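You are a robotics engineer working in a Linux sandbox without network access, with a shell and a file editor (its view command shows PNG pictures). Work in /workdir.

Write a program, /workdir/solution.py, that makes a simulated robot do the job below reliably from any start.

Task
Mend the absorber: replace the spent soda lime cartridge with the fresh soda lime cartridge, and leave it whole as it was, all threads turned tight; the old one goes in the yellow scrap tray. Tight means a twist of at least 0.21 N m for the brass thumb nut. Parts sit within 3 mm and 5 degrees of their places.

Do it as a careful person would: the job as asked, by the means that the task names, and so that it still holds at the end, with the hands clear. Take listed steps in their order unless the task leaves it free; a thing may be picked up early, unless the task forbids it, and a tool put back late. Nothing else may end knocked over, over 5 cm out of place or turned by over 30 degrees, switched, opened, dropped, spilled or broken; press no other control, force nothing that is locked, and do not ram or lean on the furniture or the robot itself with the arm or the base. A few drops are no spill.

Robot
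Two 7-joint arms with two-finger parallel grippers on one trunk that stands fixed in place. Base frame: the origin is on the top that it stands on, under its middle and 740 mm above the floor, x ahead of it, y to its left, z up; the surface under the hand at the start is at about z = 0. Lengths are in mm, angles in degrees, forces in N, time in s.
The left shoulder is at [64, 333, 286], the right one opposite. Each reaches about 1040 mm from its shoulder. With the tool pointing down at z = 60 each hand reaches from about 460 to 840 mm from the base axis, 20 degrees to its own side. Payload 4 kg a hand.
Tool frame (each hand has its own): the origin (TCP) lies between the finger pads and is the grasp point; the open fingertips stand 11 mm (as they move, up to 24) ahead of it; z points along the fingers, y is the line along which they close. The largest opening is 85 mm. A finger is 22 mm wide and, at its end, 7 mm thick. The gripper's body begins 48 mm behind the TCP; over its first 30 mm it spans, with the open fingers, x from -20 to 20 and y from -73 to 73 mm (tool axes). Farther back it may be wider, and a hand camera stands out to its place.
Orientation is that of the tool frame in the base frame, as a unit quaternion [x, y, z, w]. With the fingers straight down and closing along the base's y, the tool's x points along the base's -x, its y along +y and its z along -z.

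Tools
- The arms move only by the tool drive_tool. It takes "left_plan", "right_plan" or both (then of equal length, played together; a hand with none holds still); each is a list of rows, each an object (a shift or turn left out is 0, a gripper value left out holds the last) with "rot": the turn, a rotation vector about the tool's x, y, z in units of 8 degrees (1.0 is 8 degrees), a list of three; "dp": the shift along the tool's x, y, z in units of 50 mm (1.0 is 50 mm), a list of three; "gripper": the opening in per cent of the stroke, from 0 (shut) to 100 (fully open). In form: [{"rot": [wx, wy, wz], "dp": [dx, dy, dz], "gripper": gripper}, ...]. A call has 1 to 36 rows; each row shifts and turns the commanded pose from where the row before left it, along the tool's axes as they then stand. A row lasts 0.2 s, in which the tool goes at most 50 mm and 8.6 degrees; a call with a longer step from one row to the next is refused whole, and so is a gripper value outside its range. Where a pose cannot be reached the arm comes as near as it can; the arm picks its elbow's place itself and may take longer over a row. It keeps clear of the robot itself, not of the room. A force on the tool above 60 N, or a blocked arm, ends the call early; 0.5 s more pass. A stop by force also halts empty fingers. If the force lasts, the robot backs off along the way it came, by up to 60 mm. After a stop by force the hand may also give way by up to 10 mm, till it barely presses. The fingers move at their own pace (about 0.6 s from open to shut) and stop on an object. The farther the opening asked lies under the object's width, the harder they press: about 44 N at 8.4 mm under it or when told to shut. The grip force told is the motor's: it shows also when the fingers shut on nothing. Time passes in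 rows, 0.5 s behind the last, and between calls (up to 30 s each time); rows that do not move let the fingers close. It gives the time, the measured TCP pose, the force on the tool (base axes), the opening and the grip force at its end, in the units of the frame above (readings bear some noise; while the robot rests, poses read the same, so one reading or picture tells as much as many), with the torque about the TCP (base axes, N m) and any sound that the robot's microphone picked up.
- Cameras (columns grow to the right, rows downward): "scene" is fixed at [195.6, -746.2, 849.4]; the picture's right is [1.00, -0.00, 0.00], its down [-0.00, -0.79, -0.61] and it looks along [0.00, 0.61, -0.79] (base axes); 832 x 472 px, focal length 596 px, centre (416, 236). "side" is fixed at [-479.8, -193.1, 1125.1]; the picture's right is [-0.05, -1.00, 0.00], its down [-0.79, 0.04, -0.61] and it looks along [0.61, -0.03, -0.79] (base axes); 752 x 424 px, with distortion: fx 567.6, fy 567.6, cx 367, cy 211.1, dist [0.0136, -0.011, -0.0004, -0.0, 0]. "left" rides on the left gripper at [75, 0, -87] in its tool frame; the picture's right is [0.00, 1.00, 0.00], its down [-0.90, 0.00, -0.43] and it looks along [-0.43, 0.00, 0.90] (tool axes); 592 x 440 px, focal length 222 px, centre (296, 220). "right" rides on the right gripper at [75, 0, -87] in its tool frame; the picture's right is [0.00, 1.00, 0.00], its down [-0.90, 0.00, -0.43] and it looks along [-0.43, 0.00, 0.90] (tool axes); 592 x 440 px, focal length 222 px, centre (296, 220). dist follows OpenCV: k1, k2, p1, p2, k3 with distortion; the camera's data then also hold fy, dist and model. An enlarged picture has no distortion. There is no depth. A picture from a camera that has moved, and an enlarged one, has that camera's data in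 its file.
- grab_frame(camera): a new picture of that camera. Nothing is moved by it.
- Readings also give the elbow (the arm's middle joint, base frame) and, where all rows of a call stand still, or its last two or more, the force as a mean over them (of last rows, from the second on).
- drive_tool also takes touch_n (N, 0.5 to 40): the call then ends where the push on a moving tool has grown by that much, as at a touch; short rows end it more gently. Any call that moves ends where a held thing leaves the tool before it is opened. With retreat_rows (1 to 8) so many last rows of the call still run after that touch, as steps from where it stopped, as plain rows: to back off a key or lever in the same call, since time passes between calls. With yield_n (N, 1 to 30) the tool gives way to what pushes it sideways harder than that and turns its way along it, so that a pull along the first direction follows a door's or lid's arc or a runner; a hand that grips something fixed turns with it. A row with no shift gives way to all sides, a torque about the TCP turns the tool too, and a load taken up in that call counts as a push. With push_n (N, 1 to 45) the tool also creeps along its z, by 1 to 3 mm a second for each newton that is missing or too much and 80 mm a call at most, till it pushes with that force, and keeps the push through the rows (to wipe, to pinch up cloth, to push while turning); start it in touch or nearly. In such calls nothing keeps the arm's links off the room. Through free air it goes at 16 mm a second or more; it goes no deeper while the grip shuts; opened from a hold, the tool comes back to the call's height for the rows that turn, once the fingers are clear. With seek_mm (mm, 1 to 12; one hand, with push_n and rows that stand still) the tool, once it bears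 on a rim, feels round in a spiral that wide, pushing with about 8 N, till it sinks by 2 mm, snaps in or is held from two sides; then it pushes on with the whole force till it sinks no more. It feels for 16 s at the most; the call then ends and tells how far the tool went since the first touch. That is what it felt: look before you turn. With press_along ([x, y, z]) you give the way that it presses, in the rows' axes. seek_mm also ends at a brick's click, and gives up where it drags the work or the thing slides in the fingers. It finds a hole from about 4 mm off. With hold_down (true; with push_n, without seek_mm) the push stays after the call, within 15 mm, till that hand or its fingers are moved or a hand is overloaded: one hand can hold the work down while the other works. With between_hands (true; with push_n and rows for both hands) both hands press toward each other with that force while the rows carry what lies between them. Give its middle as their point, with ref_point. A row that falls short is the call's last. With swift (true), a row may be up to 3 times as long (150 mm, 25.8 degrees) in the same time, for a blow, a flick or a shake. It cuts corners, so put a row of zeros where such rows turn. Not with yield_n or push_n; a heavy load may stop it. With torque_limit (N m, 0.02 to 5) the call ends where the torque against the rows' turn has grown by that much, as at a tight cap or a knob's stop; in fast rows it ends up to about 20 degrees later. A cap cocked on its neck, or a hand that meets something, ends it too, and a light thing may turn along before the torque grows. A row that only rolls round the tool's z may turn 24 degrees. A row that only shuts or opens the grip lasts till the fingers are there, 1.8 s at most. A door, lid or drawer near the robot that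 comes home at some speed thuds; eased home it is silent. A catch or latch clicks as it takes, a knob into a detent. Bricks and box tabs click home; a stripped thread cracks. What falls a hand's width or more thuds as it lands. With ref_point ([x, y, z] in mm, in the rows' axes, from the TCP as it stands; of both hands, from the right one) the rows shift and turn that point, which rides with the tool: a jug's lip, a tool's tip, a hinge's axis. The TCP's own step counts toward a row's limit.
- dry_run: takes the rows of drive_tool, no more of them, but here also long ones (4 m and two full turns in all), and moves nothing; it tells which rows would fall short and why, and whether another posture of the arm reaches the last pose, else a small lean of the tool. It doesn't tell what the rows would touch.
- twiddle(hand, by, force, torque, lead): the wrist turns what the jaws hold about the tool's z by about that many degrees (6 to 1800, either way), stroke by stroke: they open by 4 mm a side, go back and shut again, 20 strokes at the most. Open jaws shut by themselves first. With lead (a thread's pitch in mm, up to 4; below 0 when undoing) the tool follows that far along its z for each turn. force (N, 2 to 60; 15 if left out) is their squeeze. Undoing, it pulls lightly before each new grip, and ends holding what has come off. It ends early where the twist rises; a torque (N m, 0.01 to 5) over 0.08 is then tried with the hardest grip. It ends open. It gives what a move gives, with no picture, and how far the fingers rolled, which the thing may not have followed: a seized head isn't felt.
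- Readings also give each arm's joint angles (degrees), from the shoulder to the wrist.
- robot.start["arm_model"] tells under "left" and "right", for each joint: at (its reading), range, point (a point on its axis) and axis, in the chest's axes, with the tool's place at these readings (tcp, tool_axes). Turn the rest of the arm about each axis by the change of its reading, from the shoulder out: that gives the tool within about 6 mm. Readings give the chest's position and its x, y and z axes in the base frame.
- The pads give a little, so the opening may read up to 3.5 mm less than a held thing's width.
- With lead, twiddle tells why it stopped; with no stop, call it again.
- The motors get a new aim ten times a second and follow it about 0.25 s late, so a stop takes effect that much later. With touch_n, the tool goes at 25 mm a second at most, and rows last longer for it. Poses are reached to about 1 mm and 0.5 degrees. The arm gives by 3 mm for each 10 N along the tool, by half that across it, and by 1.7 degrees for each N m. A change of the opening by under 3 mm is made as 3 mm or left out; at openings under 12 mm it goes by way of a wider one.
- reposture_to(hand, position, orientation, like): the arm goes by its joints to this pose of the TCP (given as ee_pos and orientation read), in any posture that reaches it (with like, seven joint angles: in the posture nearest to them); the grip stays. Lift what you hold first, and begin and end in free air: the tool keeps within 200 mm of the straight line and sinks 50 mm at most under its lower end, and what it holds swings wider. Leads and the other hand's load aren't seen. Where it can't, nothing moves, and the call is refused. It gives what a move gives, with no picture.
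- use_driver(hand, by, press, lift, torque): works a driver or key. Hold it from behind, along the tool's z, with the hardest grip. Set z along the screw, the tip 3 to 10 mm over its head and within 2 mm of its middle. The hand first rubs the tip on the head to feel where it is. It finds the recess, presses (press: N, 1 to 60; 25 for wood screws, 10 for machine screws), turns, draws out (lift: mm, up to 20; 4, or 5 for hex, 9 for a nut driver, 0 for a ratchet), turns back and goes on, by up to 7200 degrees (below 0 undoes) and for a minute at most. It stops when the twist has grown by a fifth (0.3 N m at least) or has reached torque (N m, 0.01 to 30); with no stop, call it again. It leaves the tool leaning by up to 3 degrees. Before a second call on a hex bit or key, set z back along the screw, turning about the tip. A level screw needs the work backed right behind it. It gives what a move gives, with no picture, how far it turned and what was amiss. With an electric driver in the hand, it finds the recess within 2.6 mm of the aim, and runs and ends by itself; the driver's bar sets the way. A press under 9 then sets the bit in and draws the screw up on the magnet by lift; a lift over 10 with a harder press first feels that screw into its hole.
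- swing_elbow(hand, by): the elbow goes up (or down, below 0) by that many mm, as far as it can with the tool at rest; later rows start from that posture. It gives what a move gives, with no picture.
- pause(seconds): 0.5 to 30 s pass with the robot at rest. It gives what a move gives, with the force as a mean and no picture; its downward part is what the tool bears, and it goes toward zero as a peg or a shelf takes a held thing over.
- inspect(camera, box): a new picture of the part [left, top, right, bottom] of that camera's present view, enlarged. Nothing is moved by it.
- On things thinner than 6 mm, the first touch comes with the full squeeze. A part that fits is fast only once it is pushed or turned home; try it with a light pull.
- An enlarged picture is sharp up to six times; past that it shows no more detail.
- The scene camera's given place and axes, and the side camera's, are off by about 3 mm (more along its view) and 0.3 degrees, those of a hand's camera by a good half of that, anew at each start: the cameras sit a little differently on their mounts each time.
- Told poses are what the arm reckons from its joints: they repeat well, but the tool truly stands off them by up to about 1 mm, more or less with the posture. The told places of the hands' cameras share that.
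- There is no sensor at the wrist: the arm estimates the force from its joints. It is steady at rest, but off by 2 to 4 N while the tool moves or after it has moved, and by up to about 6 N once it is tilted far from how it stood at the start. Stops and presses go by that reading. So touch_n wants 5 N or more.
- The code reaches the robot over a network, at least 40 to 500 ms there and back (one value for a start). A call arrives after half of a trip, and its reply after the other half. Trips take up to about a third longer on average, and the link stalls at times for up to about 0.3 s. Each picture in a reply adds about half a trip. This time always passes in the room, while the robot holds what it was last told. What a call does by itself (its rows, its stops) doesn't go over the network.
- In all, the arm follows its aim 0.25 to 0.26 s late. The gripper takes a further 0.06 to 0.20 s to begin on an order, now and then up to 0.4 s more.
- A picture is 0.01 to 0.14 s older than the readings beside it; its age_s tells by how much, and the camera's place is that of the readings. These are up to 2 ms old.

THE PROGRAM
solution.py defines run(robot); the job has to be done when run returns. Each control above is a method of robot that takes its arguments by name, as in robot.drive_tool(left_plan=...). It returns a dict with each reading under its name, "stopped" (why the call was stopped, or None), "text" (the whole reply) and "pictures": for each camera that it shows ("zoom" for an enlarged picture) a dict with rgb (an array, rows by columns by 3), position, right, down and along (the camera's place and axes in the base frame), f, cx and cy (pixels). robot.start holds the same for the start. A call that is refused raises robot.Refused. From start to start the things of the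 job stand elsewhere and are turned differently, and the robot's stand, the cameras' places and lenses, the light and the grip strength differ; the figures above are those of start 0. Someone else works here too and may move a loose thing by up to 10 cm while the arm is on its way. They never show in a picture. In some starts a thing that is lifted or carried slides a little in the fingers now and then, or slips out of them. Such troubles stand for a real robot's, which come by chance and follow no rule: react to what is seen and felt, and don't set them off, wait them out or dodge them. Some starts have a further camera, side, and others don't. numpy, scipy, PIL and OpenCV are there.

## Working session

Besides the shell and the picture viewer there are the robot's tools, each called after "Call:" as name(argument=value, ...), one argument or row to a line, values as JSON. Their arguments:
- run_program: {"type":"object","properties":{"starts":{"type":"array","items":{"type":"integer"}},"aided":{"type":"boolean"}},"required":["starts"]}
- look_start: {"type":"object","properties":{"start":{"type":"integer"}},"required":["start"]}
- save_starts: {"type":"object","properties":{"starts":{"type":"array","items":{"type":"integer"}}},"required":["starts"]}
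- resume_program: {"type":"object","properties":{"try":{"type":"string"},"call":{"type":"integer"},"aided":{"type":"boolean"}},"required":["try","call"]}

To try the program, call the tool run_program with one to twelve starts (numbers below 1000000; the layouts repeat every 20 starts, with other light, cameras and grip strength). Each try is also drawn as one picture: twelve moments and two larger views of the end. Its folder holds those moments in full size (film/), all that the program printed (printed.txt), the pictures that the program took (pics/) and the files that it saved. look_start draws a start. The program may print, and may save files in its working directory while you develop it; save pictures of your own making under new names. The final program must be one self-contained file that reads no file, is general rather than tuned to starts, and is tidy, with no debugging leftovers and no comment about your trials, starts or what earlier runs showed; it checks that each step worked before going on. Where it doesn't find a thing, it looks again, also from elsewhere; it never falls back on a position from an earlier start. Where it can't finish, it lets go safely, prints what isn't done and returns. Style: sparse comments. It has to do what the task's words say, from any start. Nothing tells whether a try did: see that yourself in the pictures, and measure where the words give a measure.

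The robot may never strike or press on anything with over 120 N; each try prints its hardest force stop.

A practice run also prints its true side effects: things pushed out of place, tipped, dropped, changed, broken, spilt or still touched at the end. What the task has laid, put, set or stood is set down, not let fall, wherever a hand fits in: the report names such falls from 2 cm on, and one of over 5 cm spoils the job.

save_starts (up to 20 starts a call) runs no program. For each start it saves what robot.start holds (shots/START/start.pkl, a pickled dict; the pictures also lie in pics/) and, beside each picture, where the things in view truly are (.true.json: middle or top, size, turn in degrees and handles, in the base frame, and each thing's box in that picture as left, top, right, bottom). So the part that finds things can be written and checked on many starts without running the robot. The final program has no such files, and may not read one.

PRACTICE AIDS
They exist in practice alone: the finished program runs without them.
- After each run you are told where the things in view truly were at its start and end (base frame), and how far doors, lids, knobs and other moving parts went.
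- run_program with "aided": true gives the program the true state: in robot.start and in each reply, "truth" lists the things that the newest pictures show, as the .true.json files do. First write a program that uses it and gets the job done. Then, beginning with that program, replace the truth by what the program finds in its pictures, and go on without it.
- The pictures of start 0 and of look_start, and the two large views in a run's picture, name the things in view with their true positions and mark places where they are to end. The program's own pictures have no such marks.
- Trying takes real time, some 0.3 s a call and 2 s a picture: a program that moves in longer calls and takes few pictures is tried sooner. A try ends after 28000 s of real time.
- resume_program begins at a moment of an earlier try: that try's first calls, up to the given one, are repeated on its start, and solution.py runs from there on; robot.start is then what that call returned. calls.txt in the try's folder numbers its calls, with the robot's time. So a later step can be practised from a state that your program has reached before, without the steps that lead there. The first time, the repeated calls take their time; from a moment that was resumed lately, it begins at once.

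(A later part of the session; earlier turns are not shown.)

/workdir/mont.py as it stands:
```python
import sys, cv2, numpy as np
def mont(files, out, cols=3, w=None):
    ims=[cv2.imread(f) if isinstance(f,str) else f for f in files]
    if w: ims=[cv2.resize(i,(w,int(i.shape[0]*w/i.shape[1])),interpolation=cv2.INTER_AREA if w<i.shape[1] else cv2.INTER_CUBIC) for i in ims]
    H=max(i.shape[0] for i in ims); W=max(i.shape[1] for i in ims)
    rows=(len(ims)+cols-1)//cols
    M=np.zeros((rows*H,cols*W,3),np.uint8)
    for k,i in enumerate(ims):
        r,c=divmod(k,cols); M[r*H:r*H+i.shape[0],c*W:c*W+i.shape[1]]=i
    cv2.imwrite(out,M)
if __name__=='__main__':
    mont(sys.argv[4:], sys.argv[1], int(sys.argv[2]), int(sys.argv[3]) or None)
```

```bash
cd /workdir; ls runs/002_start9 runs/002_start9/pics; cat runs/002_start9/calls.txt; python3 mont.py v/a.png 2 0 runs/002_start9/pics/*zoom*.png
```

```text
runs/002_start9:
calls.txt
film
film.png
pics
printed.txt
solution.py

runs/002_start9/pics:
000_left.json
000_left.png
000_right.json
000_right.png
000_scene.json
000_scene.png
000_side.json
000_side.png
001_zoom.json
001_zoom.png
002_zoom.json
002_zoom.png
003_zoom.json
003_zoom.png
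004_zoom.json
004_zoom.png
005_zoom.json
005_zoom.png
006_zoom.json
006_zoom.png
1 0.2 s inspect
2 0.5 s inspect
3 0.8 s inspect
4 1.2 s inspect
5 1.5 s inspect
6 1.8 s inspect
```

View /workdir/v/a.png

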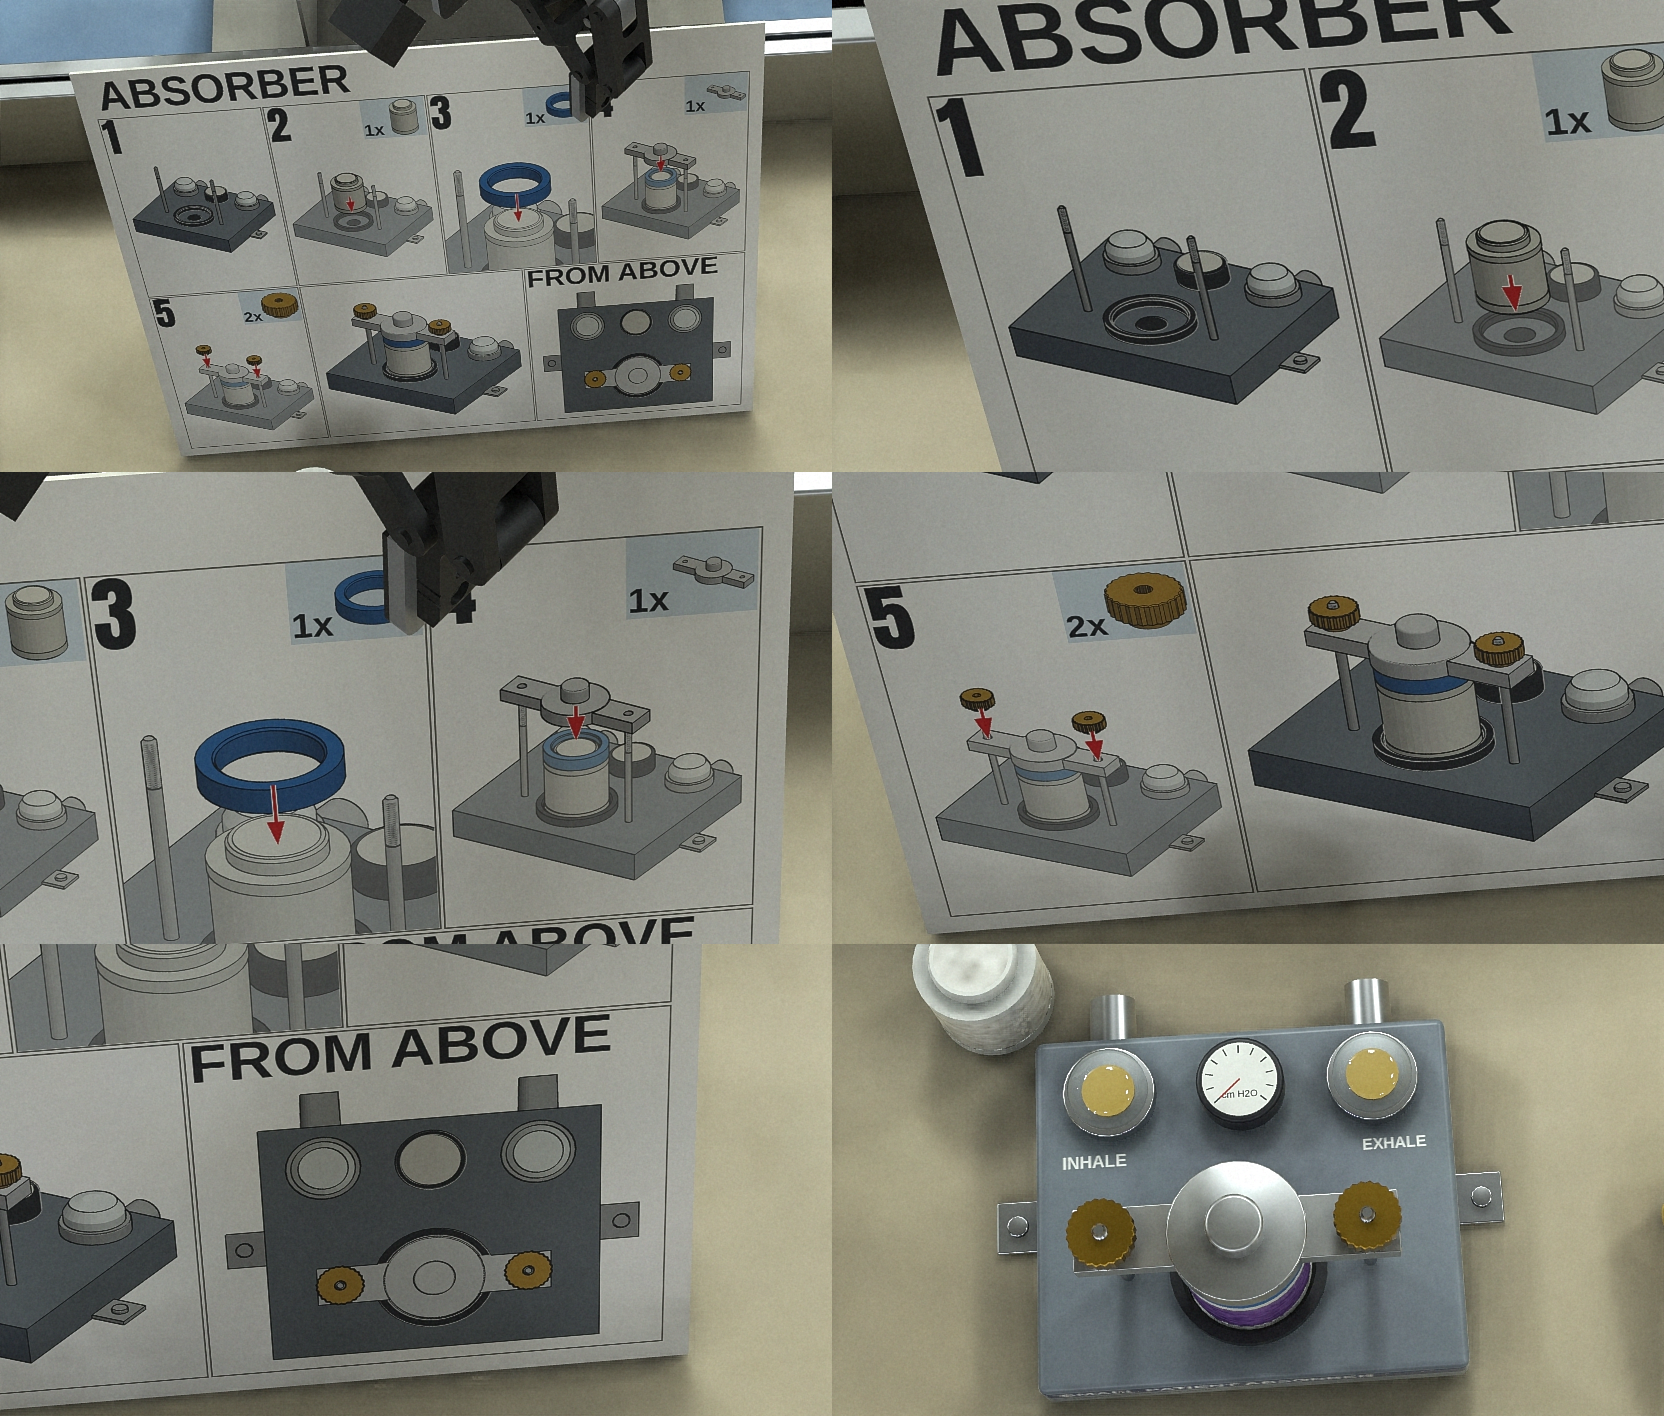

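```bash
cd /workdir; cat > solution.py <<'E'
import numpy as np
def proj(p,X):
    d=np.array(X)-p['position']
    z=d@p['along']
    return p['cx']+p['f']*(d@p['right'])/z, p['cy']+p['f']*(d@p['down'])/z, z
def run(robot):
    T={t['name']:t for t in robot.start['truth']}
    for cam in ('scene','side'):
        if cam not in robot.start['pictures']: continue
        p=robot.start['pictures'][cam]
        H,W=p['rgb'].shape[:2]
        for n,dz in (('spent soda lime cartridge',15),('fresh soda lime cartridge',0)):
            u,v,z=proj(p,np.array(T[n]['centre'])+[0,0,dz])
            try:
                r=robot.inspect(camera=cam, box=[u-W/12,v-H/12,u+W/12,v+H/12])
            except robot.Refused as e: print(e)
E
```

```text
(no output)
```

Call:
run_program(
  starts=[18,10],
  aided=true,
)

```text
start 18: the program ran to its end; ended at 3 s after 4 calls; force stops 0; side effects: none; picture: runs/003_start18/film.png
truly, at the start (base frame, mm): fresh soda lime cartridge middle [145.0, 38.0, 34.0], turned -43.0 degrees; seal ring middle [243.0, -153.0, 96.0], turned -45.0 degrees; clamp lid middle [243.0, -153.0, 116.0], turned -45.0 degrees; brass thumb nut middle [204.0, -115.0, 121.0], turned -45.0 degrees; brass thumb nut middle [281.0, -192.0, 121.0], turned -45.0 degrees; spent soda lime cartridge middle [243.0, -153.0, 64.0], turned -45.0 degrees; yellow scrap tray top [415.0, -369.0, 4.0], turned -45.0 degrees; leaflet middle [436.0, 85.0, 133.0], turned -61.0 degrees; scrap tray middle [415.0, -369.0, 15.0], turned -45.0 degrees
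truly, at the end (base frame, mm): fresh soda lime cartridge middle [145.0, 38.0, 34.0], turned -43.0 degrees; seal ring middle [243.0, -153.0, 96.0], turned -45.0 degrees; clamp lid middle [243.0, -153.0, 116.0], turned -45.0 degrees; brass thumb nut middle [204.0, -115.0, 121.0], turned -45.0 degrees; brass thumb nut middle [281.0, -192.0, 121.0], turned -45.0 degrees; spent soda lime cartridge middle [243.0, -153.0, 64.0], turned -45.0 degrees; yellow scrap tray top [415.0, -369.0, 4.0], turned -45.0 degrees; leaflet middle [436.0, 85.0, 133.0], turned -61.0 degrees; scrap tray middle [415.0, -369.0, 15.0], turned -45.0 degrees

start 10: the program ran to its end; ended at 2 s after 4 calls; force stops 0; side effects: none; picture: runs/003_start10/film.png
truly, at the start (base frame, mm): fresh soda lime cartridge middle [135.0, -67.0, 34.0], turned 11.0 degrees; seal ring middle [242.0, -224.0, 96.0], turned -45.0 degrees; clamp lid middle [242.0, -224.0, 116.0], turned -45.0 degrees; brass thumb nut middle [204.0, -186.0, 121.0], turned -45.0 degrees; brass thumb nut middle [281.0, -262.0, 121.0], turned -45.0 degrees; spent soda lime cartridge middle [242.0, -224.0, 64.0], turned -45.0 degrees; yellow scrap tray top [359.0, -470.0, 4.0], turned -45.0 degrees; leaflet middle [349.0, 5.0, 133.0], turned -44.0 degrees; scrap tray middle [359.0, -470.0, 15.0], turned -45.0 degrees
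truly, at the end (base frame, mm): fresh soda lime cartridge middle [135.0, -67.0, 34.0], turned 11.0 degrees; seal ring middle [242.0, -224.0, 96.0], turned -45.0 degrees; clamp lid middle [242.0, -224.0, 116.0], turned -45.0 degrees; brass thumb nut middle [204.0, -186.0, 121.0], turned -45.0 degrees; brass thumb nut middle [281.0, -262.0, 121.0], turned -45.0 degrees; spent soda lime cartridge middle [242.0, -224.0, 64.0], turned -45.0 degrees; yellow scrap tray top [359.0, -470.0, 4.0], turned -45.0 degrees; leaflet middle [349.0, 5.0, 133.0], turned -44.0 degrees; scrap tray middle [359.0, -470.0, 15.0], turned -45.0 degrees
```

```bash
cd /workdir; python3 mont.py v/a.png 2 0 runs/003_start18/pics/*zoom*.png runs/003_start10/pics/*zoom*.png
```

```text
(no output)
```

View /workdir/v/a.png

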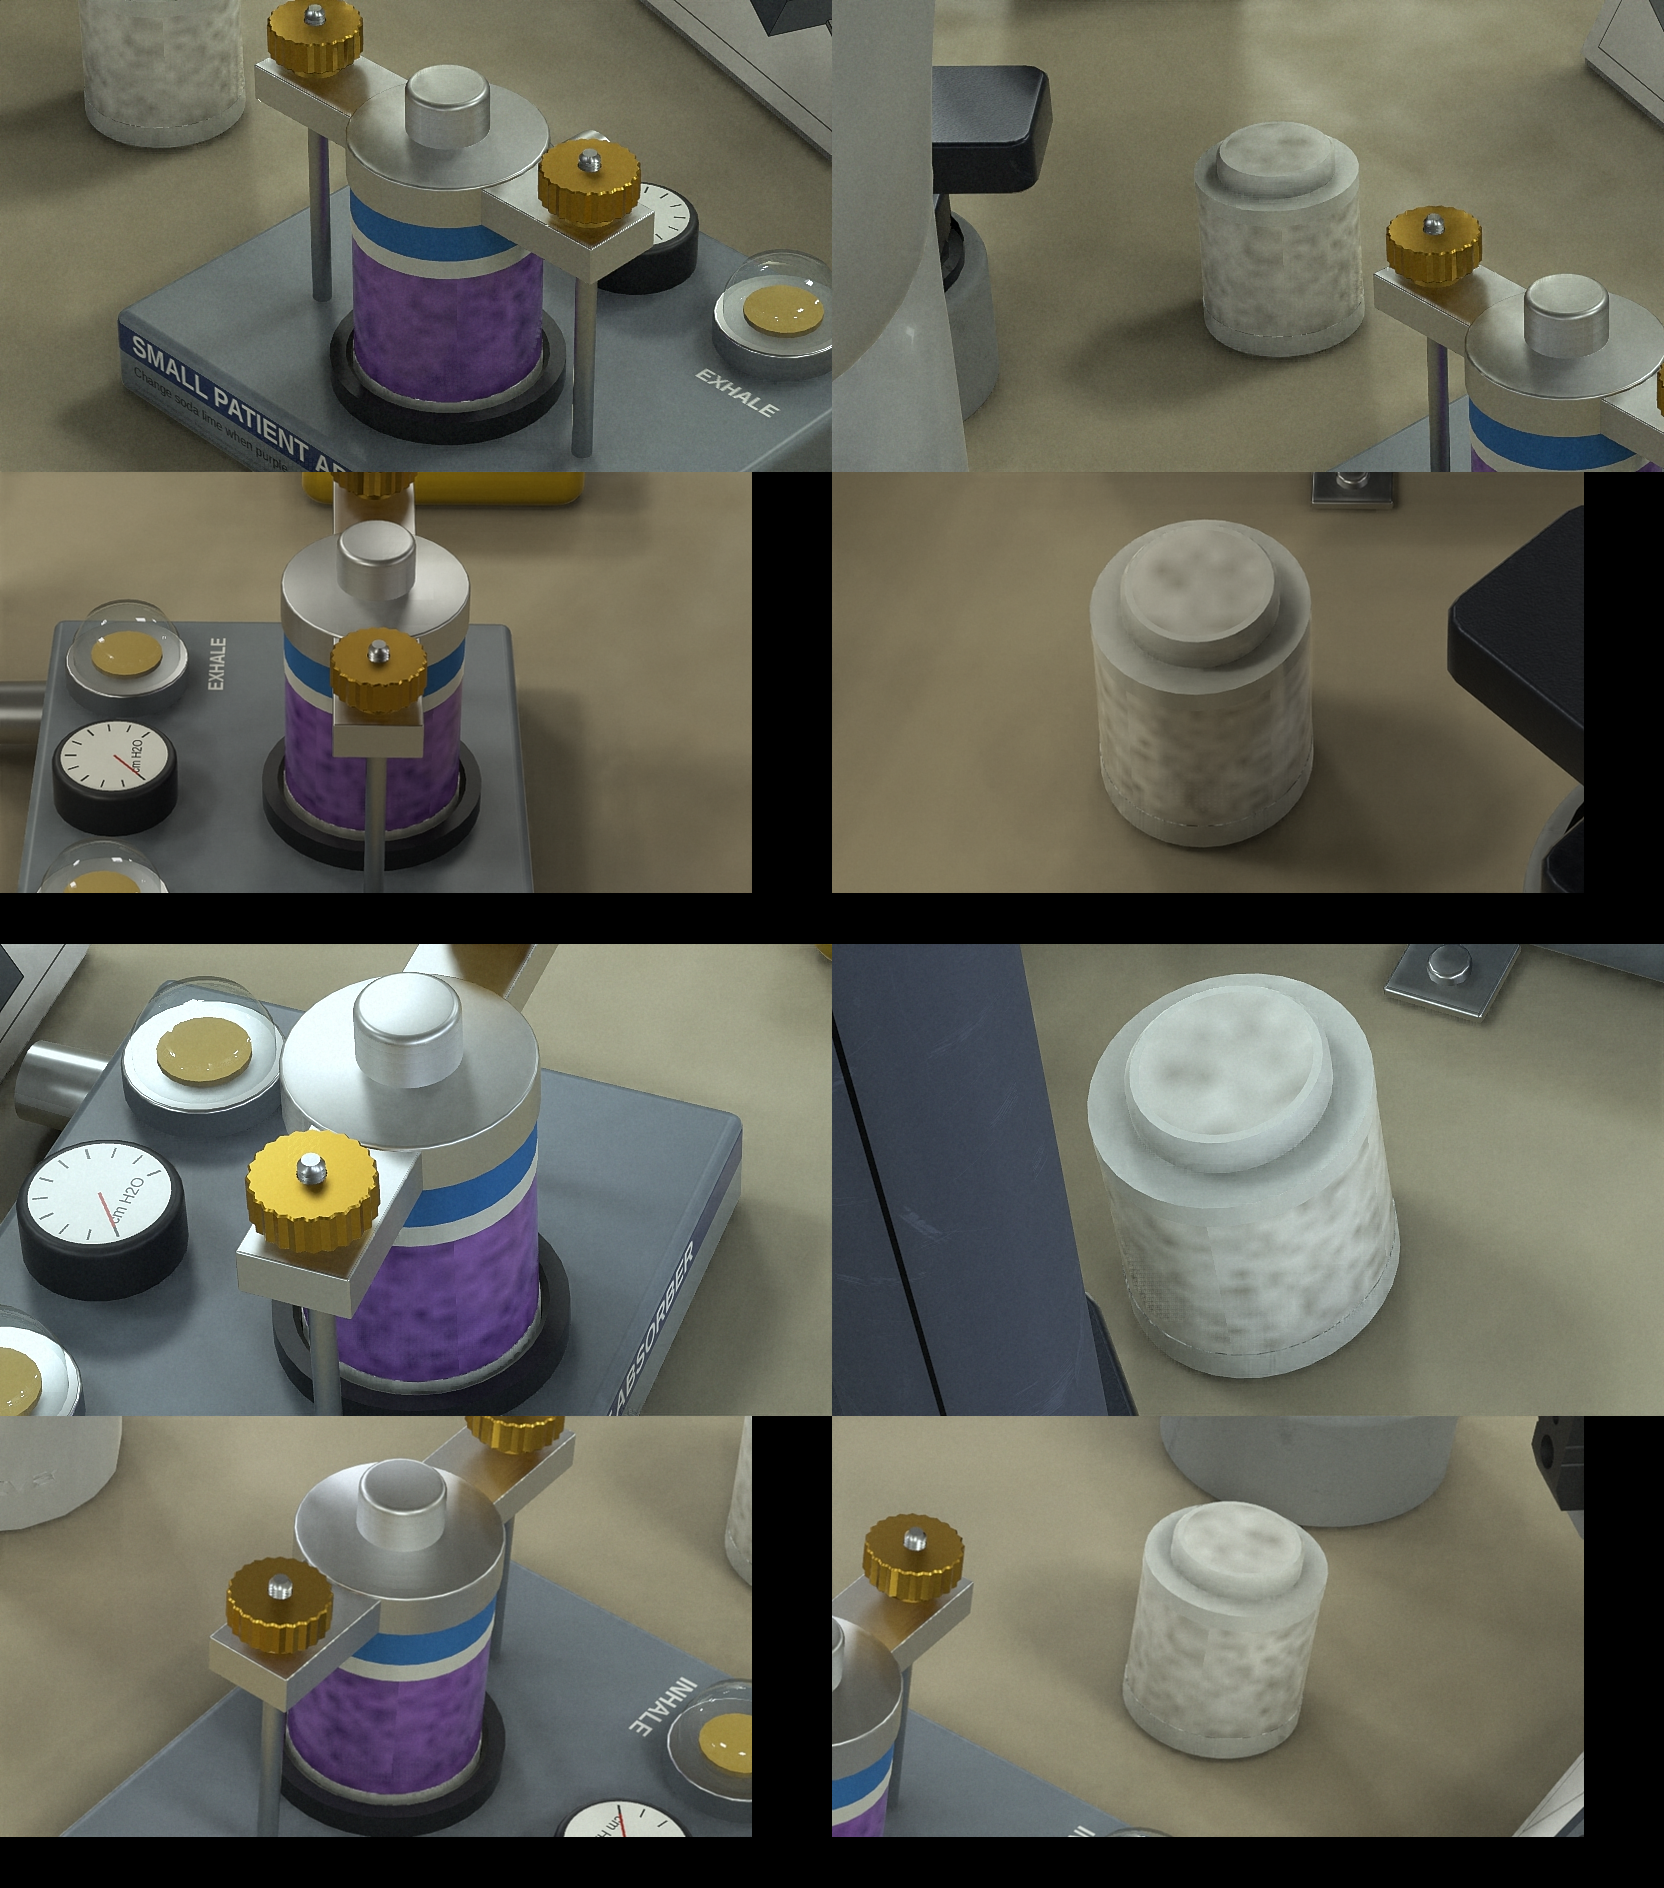

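```bash
cd /workdir; python3 mont.py v/a.png 2 0 shots/{0,3,15,8}/pics/000_side.png shots/15/pics/000_scene.png shots/9/pics/000_side.png shots/10/pics/000_side.png shots/12/pics/000_scene.png
```

```text
(no output)
```

View /workdir/v/a.png

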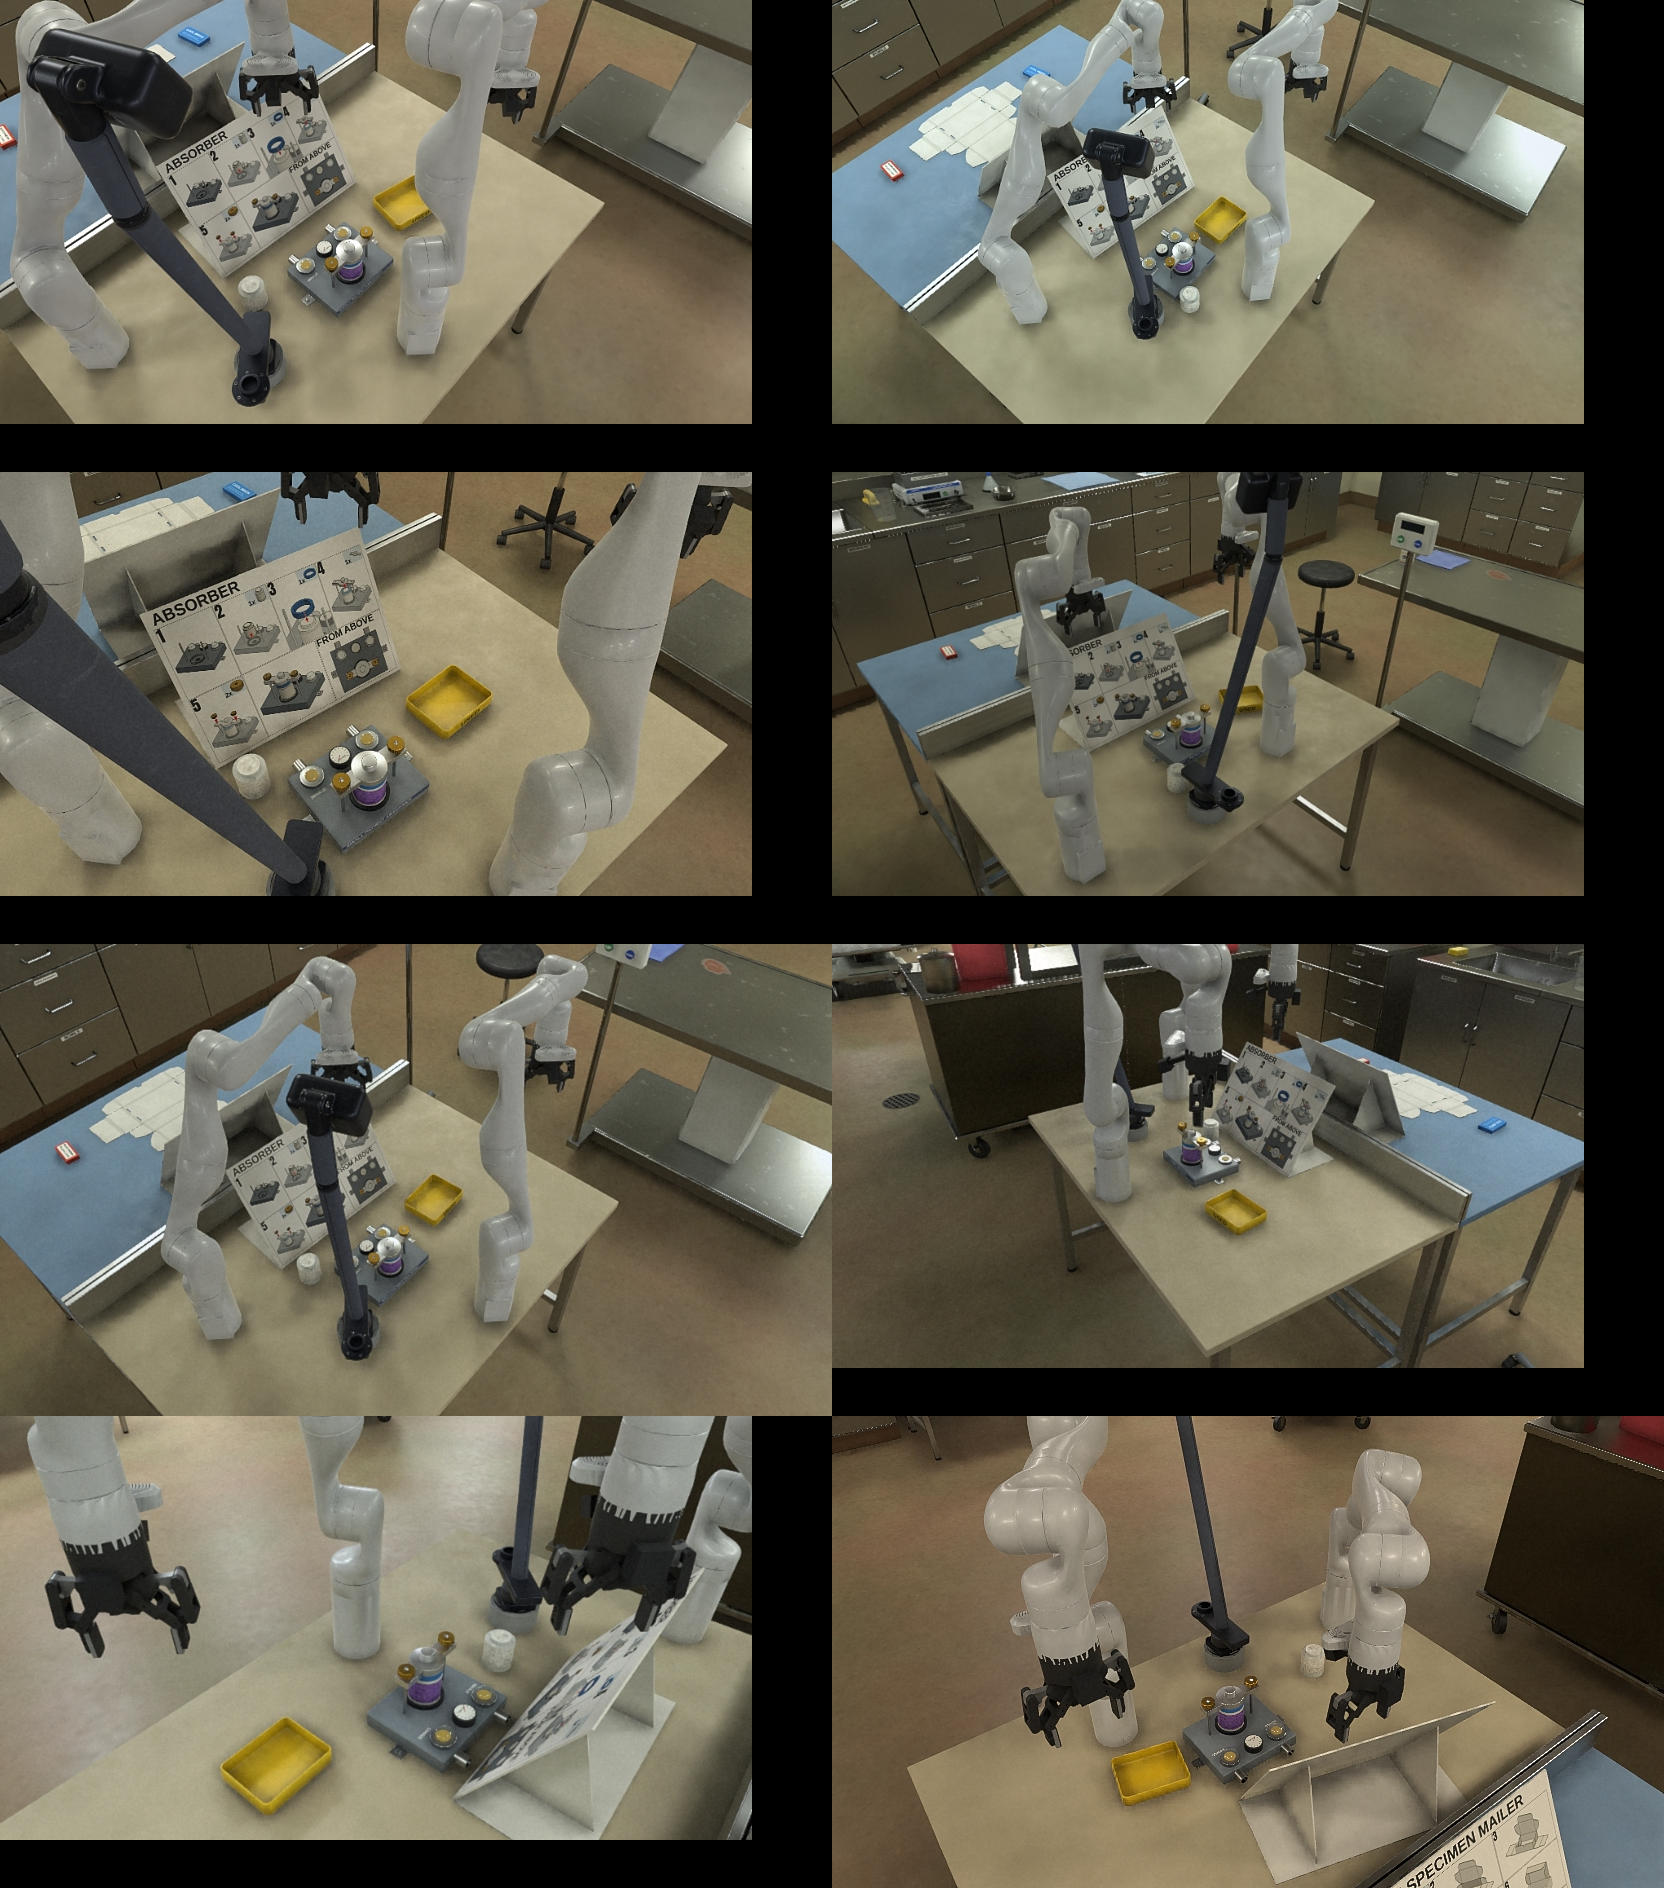

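```bash
cd /workdir; cat > tri.py <<'E'
import pickle, numpy as np, cv2
np.set_printoptions(suppress=True, precision=1, linewidth=200)
def cam(i,c): return pickle.load(open(f'shots/{i}/start.pkl','rb'))['pictures'][c]
def ray(p,u,v):
    d=p['along']+p['right']*(u-p['cx'])/p['f']+p['down']*(v-p['cy'])/p['f']; return d/np.linalg.norm(d)
def proj(p,X):
    d=np.asarray(X,float)-p['position']; z=d@p['along']
    return np.stack([p['cx']+p['f']*(d@p['right'])/z, p['cy']+p['f']*(d@p['down'])/z],-1)
def tri(obs):
    A=np.zeros((3,3));b=np.zeros(3)
    for p,u,v in obs:
        d=ray(p,u,v);M=np.eye(3)-np.outer(d,d);A+=M;b+=M@p['position']
    return np.linalg.solve(A,b)
if __name__=='__main__':
    from mont import mont
    ims=[]
    for i,c in ((8,'side'),(15,'scene'),(12,'scene'),(9,'scene'),(13,'scene'),(7,'scene')):
        p=cam(i,c); im=p['rgb'][:,:,::-1].copy()
        for z in range(0,1001,100):
            a=np.linspace(0,6.3,30); P=np.c_[30*np.cos(a),30*np.sin(a),a*0+z]
            cv2.polylines(im,[proj(p,P).astype(np.int32)],True,(0,255,0))
        P=np.array([[-70,-30,120],[65,-30,120],[65,30,120],[-70,30,120]]); cv2.polylines(im,[proj(p,P).astype(np.int32)],True,(0,0,255))
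        ims.append(im)
    mont(ims,'v/a.png',2)
E
python3 tri.py
```

```text
(no output)
```

View /workdir/v/a.png

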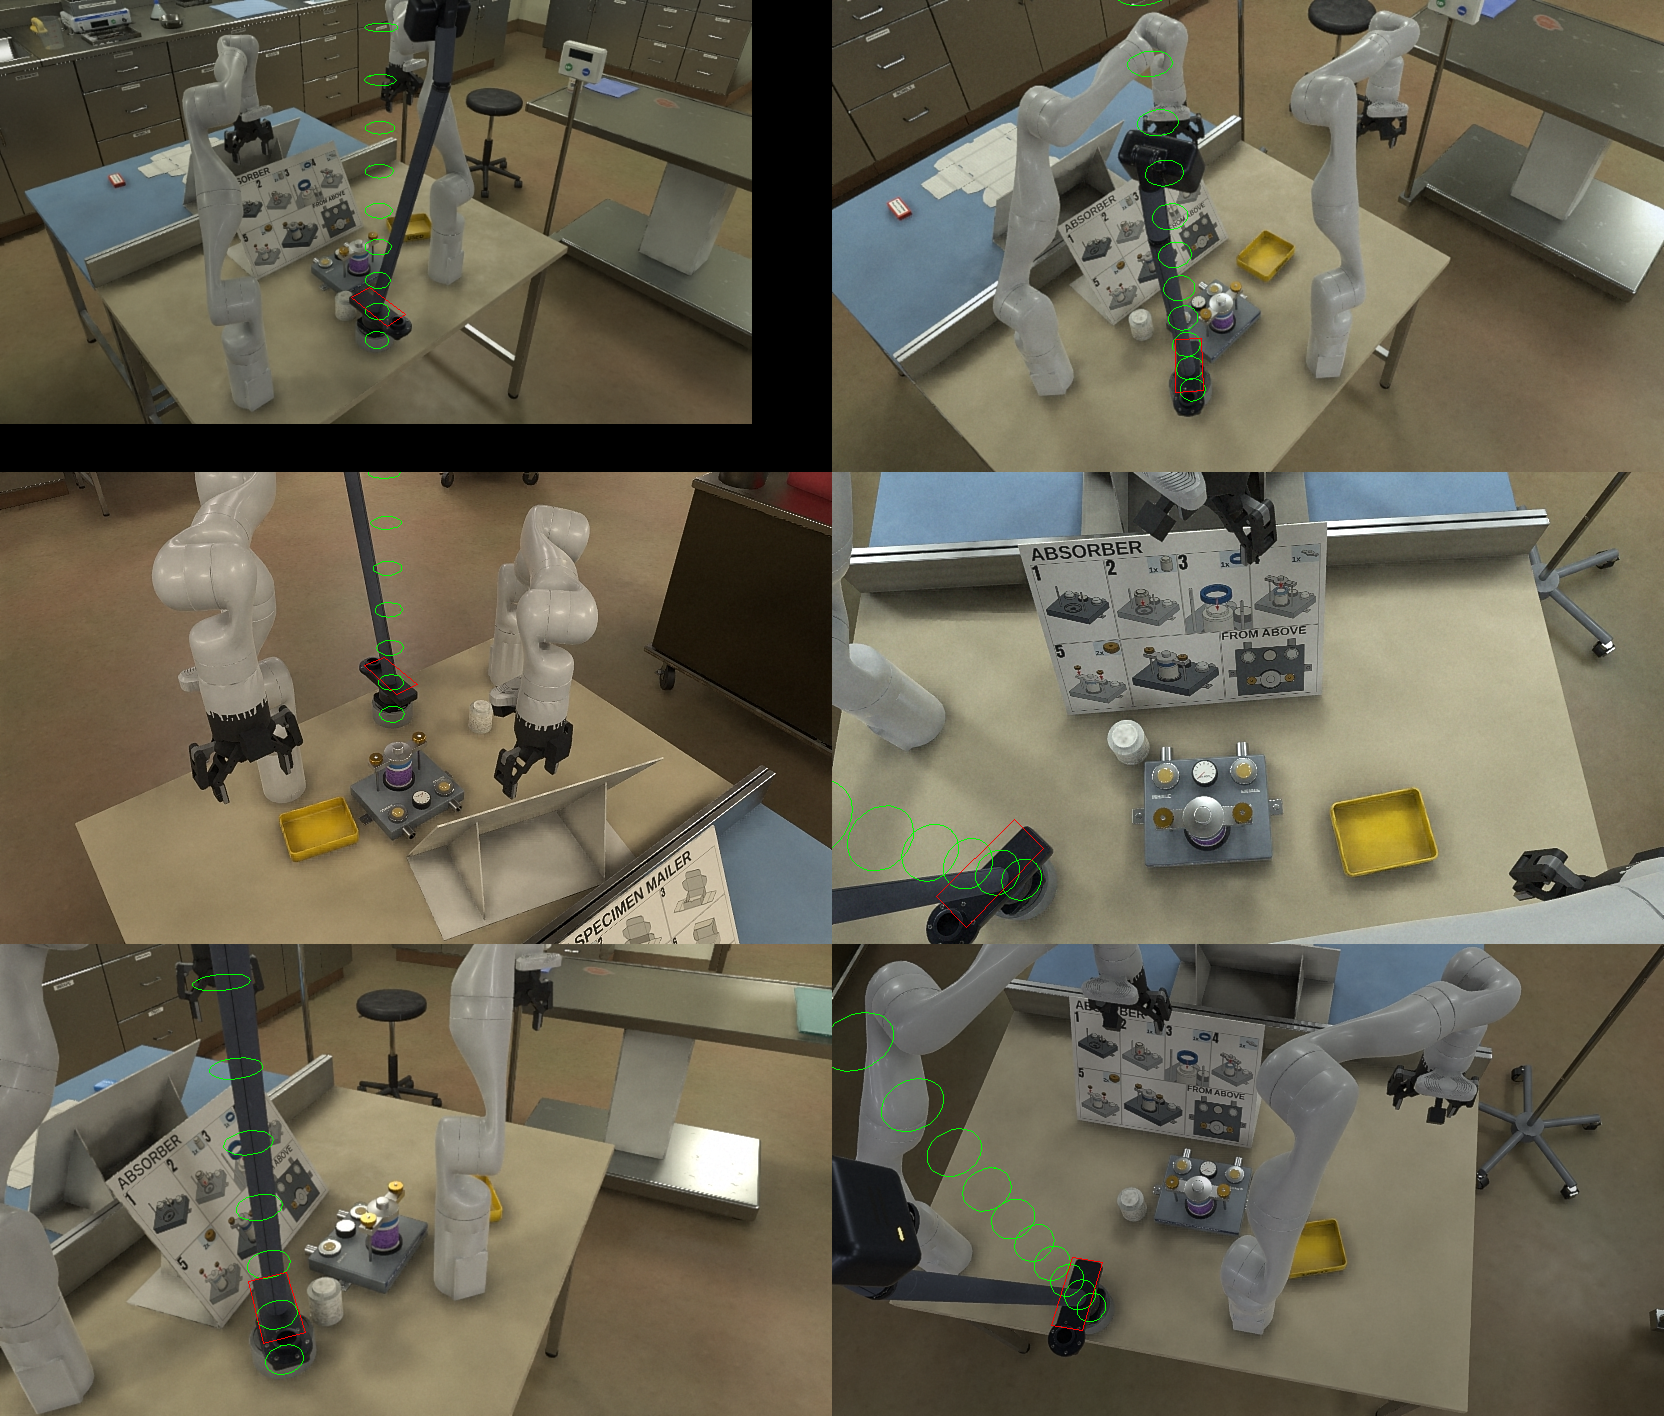

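```bash
cd /workdir; cat > xbase.py <<'E'
import numpy as np
from scipy.spatial.transform import Rotation as Rot
np.set_printoptions(suppress=True, precision=2, linewidth=200)

def down(yaw, tilt=0.0):
    c, s = np.cos(np.radians(yaw)), np.sin(np.radians(yaw))
    R = np.array([[c, s, 0], [s, -c, 0], [0, 0, -1.0]])
    return R @ Rot.from_rotvec([0, np.radians(tilt), 0]).as_matrix()

class Hand:
    def __init__(s, robot, side):
        s.robot, s.side = robot, side
        s.take(robot.start)
    def take(s, r):
        s.r = r; k = s.side + '_'
        s.p = np.array(r[k + 'ee_pos'], float)
        s.R = Rot.from_quat(r[k + 'orientation']).as_matrix()
        s.q = np.array(r[k + 'joint angles']); s.w = r[k + 'gripper_width']; s.f = np.array(r[k + 'wrist_force'])
        return r
    def show(s, tag=''):
        k = s.side + '_'; r = s.r
        print(tag, 't', r['t'], 'p', s.p, 'yaw %.1f' % np.degrees(np.arctan2(s.R[1, 0], s.R[0, 0])), 'z', s.R[:, 2].round(3), 'w', s.w, 'gf', r[k + 'grip_force'], 'F', s.f, 'M', r[k + 'moment'], 'q', s.q, 'stop', r['stopped'], list(r.get('pictures', {})))
        extra = [l for l in r['text'].split('\n') if not l.startswith(('left_', 'right_', 'chest', 't:', 'truth'))]
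        if extra: print('    TEXT:', ' | '.join(extra)[:700])
    def drive(s, rows, **kw):
        return s.take(s.robot.drive_tool(**{s.side + '_plan': rows}, **kw))
    def go(s, p=None, R=None, step=40, grip=None, **kw):
        p = s.p if p is None else np.array(p, float); R = s.R if R is None else R
        rv = Rot.from_matrix(s.R.T @ R).as_rotvec()
        n = int(max(1, np.ceil(np.linalg.norm(p - s.p) / step), np.ceil(np.degrees(np.linalg.norm(rv)) / 8)))
        rows = []
        for i in range(n):
            Ri = s.R @ Rot.from_rotvec(rv * i / n).as_matrix()
            row = {'dp': list(map(float, Ri.T @ (p - s.p) / n / 50)), 'rot': list(map(float, np.degrees(rv) / n / 8))}
            if grip is not None: row['gripper'] = grip / 0.85
            rows.append(row)
        for i in range(0, n, 36): r = s.drive(rows[i:i + 36], **kw)
        return r
    def grip(s, w):
        return s.drive([{'gripper': min(100, w / 0.85)}])
    def zoom(s, X, k=3):
        d = s.R.T @ (np.array(X) - s.p) - [75, 0, -87]
        z = d @ [-0.43, 0, 0.903]; u = 296 + 221.8 * d[1] / z; v = 220 + 221.8 * (d @ [-0.903, 0, -0.43]) / z
        w, h = 296 / k, 220 / k
        u = np.clip(u, w, 592 - w); v = np.clip(v, h, 440 - h)
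        return s.robot.inspect(camera=s.side, box=[float(u - w), float(v - h), float(u + w), float(v + h)])
def things(r, name):
    return [t for t in r['truth'] if t['name'] == name]
E
cat xbase.py - > solution.py <<'E'
def run(robot):
    h = Hand(robot, 'left')
    nuts = [np.array(t['centre']) for t in things(robot.start, 'brass thumb nut')]
    C = (nuts[0] + nuts[1]) / 2
    h.go([C[0], C[1], 380], down(135)); h.show('over')
    h.go([C[0], C[1], 220]); h.show('over2')
    h.zoom(C, 3)
    n = np.array([204.4, -114.9, 0])
    h.go(n + [0, 0, 160], down(135), grip=45); h.show('above nut')
    h.zoom(n + [0, 0, 129], 4)
    h.go(n + [0, 0, 137], down(135), step=10); h.show('at nut')
    h.zoom(n + [0, 0, 129], 4)
    h.grip(24); h.show('gripped')
    h.zoom(n + [0, 0, 129], 4)
    for i in range(3):
        h.take(robot.twiddle(hand='left', by=-720, lead=-1.0, force=30)); h.show('twiddle')
        r = h.zoom(n + [0, 0, 129], 4)
        print(things(r, 'brass thumb nut'))
E
```

```text
(no output)
```

Call:
run_program(
  starts=[9],
  aided=true,
)

```text
start 9: the program ran to its end; ended at 225 s after 15 calls; force stops 0; side effects: none; picture: runs/004_start9/film.png
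truly, at the start (base frame, mm): fresh soda lime cartridge middle [259.0, 29.0, 34.0], turned 148.0 degrees; seal ring middle [243.0, -153.0, 96.0], turned -45.0 degrees; clamp lid middle [243.0, -153.0, 116.0], turned -45.0 degrees; brass thumb nut middle [204.0, -115.0, 121.0], turned -45.0 degrees; brass thumb nut middle [281.0, -192.0, 121.0], turned -45.0 degrees; spent soda lime cartridge middle [243.0, -153.0, 64.0], turned -45.0 degrees; yellow scrap tray top [414.0, -355.0, 4.0], turned -38.0 degrees; leaflet middle [447.0, 72.0, 133.0], turned -44.0 degrees; scrap tray middle [414.0, -355.0, 15.0], turned -38.0 degrees
truly, at the end (base frame, mm): fresh soda lime cartridge middle [259.0, 29.0, 34.0], turned 148.0 degrees; seal ring middle [243.0, -153.0, 96.0], turned -45.0 degrees; clamp lid middle [243.0, -153.0, 116.0], turned -45.0 degrees; brass thumb nut middle [204.0, -115.0, 127.0], turned -59.0 degrees; brass thumb nut middle [281.0, -192.0, 121.0], turned -45.0 degrees; spent soda lime cartridge middle [243.0, -153.0, 64.0], turned -45.0 degrees; yellow scrap tray top [414.0, -355.0, 4.0], turned -38.0 degrees; leaflet middle [447.0, 72.0, 133.0], turned -44.0 degrees; scrap tray middle [414.0, -355.0, 15.0], turned -38.0 degrees
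-2.2 -1.5] M [0.1, -0.44, 0.13] q [ 56.6  34.3 -21.9  78.1  13.2  70.2 145.5] stop None []
    TEXT: left joints allow a turn about the tool's z of: [60.0, -360.0]
above nut t 5.4 p [ 204.1 -113.8  160.9] yaw 135.0 z [-0. -0. -1.] w 45.1 gf 0.1 F [-1.6 -0.5 -1.7] M [0.11, -0.34, 0.29] q [ 58.   31.7 -20.9  94.8  12.9  55.8 141.8] stop None []
    TEXT: left joints allow a turn about the tool's z of: [80.0, -340.0]
at nut t 7.0 p [ 204.6 -115.8  136.5] yaw 135.0 z [-0. -0. -1.] w 45.1 gf 0.1 F [-3.1 -1.6 -0.3] M [0.28, -0.52, 0.03] q [ 58.3  34.  -20.5  96.1  14.   52.5 141. ] stop None []
    TEXT: left joints allow a turn about the tool's z of: [80.0, -320.0]
gripped t 9.0 p [ 204.8 -115.5  137.2] yaw 135.0 z [ 0.  0. -1.] w 28.1 gf 17.4 F [-3.5 -2.6 -0.3] M [0.25, -0.73, 0.06] q [ 58.7  33.9 -20.3  95.9  14.2  52.8 140.6] stop None []
    TEXT: left joints allow a turn about the tool's z of: [80.0, -320.0]
twiddle t 76.7 p [ 204.5 -115.6  139.7] yaw -45.4 z [ 0.    0.01 -1.  ] w 42.0 gf 0.2 F [-1.9 -2.2 -1. ] M [0.24, -0.45, -0.01] q [ 73.3  31.9   1.9  96.1  -0.9  52.4 -25.7] stop None []
    TEXT: fingers rolled: -720.0 | strokes: 6
[{'name': 'brass thumb nut', 'centre': [204.0, -115.0, 123.0], 'size': [28.0, 28.0, 15.0], 'yaw': -61.0, 'tilt': 0, 'foot_top_z': [116.0, 131.0]}, {'name': 'brass thumb nut', 'centre': [281.0, -192.0, 121.0], 'size': [28.0, 28.0, 15.0], 'yaw': -45.0, 'tilt': 0, 'foot_top_z': [114.0, 129.0]}]
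twiddle t 149.2 p [ 204.2 -115.6  141.6] yaw -45.1 z [ 0.01  0.02 -1.  ] w 40.8 gf 0.0 F [-2.7 -2.1 -1.1] M [0.27, -0.43, 0.01] q [ 67.2  32.5  -8.1  95.3   6.6  53.5 -33. ] stop None []
    TEXT: fingers rolled: -720.0 | strokes: 6
[{'name': 'brass thumb nut', 'centre': [204.0, -115.0, 125.0], 'size': [28.0, 28.0, 15.0], 'yaw': -60.0, 'tilt': 0, 'foot_top_z': [118.0, 133.0]}, {'name': 'brass thumb nut', 'centre': [281.0, -192.0, 121.0], 'size': [28.0, 28.0, 15.0], 'yaw': -45.0, 'tilt': 0, 'foot_top_z': [114.0, 129.0]}]
twiddle t 224.4 p [ 204.2 -115.6  143.3] yaw -44.3 z [ 0.01  0.02 -1.  ] w 40.8 gf 0.0 F [-3.  -0.5 -1.5] M [0.1, -0.51, -0.11] q [ 69.2  32.3  -5.1  94.9   4.7  54.1 -32.1] stop None []
    TEXT: fingers rolled: -720.0 | strokes: 6
[{'name': 'brass thumb nut', 'centre': [204.0, -115.0, 127.0], 'size': [28.0, 28.0, 15.0], 'yaw': -59.0, 'tilt': 0, 'foot_top_z': [120.0, 135.0]}, {'name': 'brass thumb nut', 'centre': [281.0, -192.0, 121.0], 'size': [28.0, 28.0, 15.0], 'yaw': -45.0, 'tilt': 0, 'foot_top_z': [114.0, 129.0]}]
```

```bash
cd /workdir; head -c 1500 runs/004_start9/printed.txt; ls runs/004_start9/pics; python3 mont.py v/a.png 3 0 runs/004_start9/pics/0{0[1-9],1?}*.png
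```

```text
over t 2.1 p [ 241.5 -154.1  380.1] yaw 134.7 z [ 0.    0.01 -1.  ] w 85.2 gf 0.1 F [-2.5 -2.6 -1.9] M [0.29, -0.3, -0.01] q [ 58.7  31.1 -23.   53.4  12.1  97.7 148.2] stop None []
    TEXT: left joints allow a turn about the tool's z of: [30.0, -350.0]
over2 t 3.8 p [ 242.5 -154.2  219.1] yaw 135.0 z [ 0.  0. -1.] w 85.2 gf 0.0 F [-3.1 -2.2 -1.5] M [0.1, -0.44, 0.13] q [ 56.6  34.3 -21.9  78.1  13.2  70.2 145.5] stop None []
    TEXT: left joints allow a turn about the tool's z of: [60.0, -360.0]
above nut t 5.4 p [ 204.1 -113.8  160.9] yaw 135.0 z [-0. -0. -1.] w 45.1 gf 0.1 F [-1.6 -0.5 -1.7] M [0.11, -0.34, 0.29] q [ 58.   31.7 -20.9  94.8  12.9  55.8 141.8] stop None []
    TEXT: left joints allow a turn about the tool's z of: [80.0, -340.0]
at nut t 7.0 p [ 204.6 -115.8  136.5] yaw 135.0 z [-0. -0. -1.] w 45.1 gf 0.1 F [-3.1 -1.6 -0.3] M [0.28, -0.52, 0.03] q [ 58.3  34.  -20.5  96.1  14.   52.5 141. ] stop None []
    TEXT: left joints allow a turn about the tool's z of: [80.0, -320.0]
gripped t 9.0 p [ 204.8 -115.5  137.2] yaw 135.0 z [ 0.  0. -1.] w 28.1 gf 17.4 F [-3.5 -2.6 -0.3] M [0.25, -0.73, 0.06] q [ 58.7  33.9 -20.3  95.9  14.2  52.8 140.6] stop None []
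    TEXT: left joints allow a turn about the tool's z of: [80.0, -320.0]
twiddle t 76.7 p [ 204.5 -115.6  139.7] yaw -45.4 z [ 0.    0.01 -1.  ] w 42.0 gf 0.2 F [-1.9 -2.2 -1. ] M [0.24, -0.45, -0.01] q [ 73.3  31.9   1.9  96.1  -0.9  52.4 -25.7] stop None []
    TEXT: fingers rolled: -720.0 | strokes: 6
[{'na000_left.json
000_left.png
000_right.json
000_right.png
000_scene.json
000_scene.png
000_side.json
000_side.png
003_zoom.json
003_zoom.png
006_zoom.json
006_zoom.png
008_zoom.json
008_zoom.png
010_zoom.json
010_zoom.png
013_zoom.json
013_zoom.png
016_zoom.json
016_zoom.png
019_zoom.json
019_zoom.png
```

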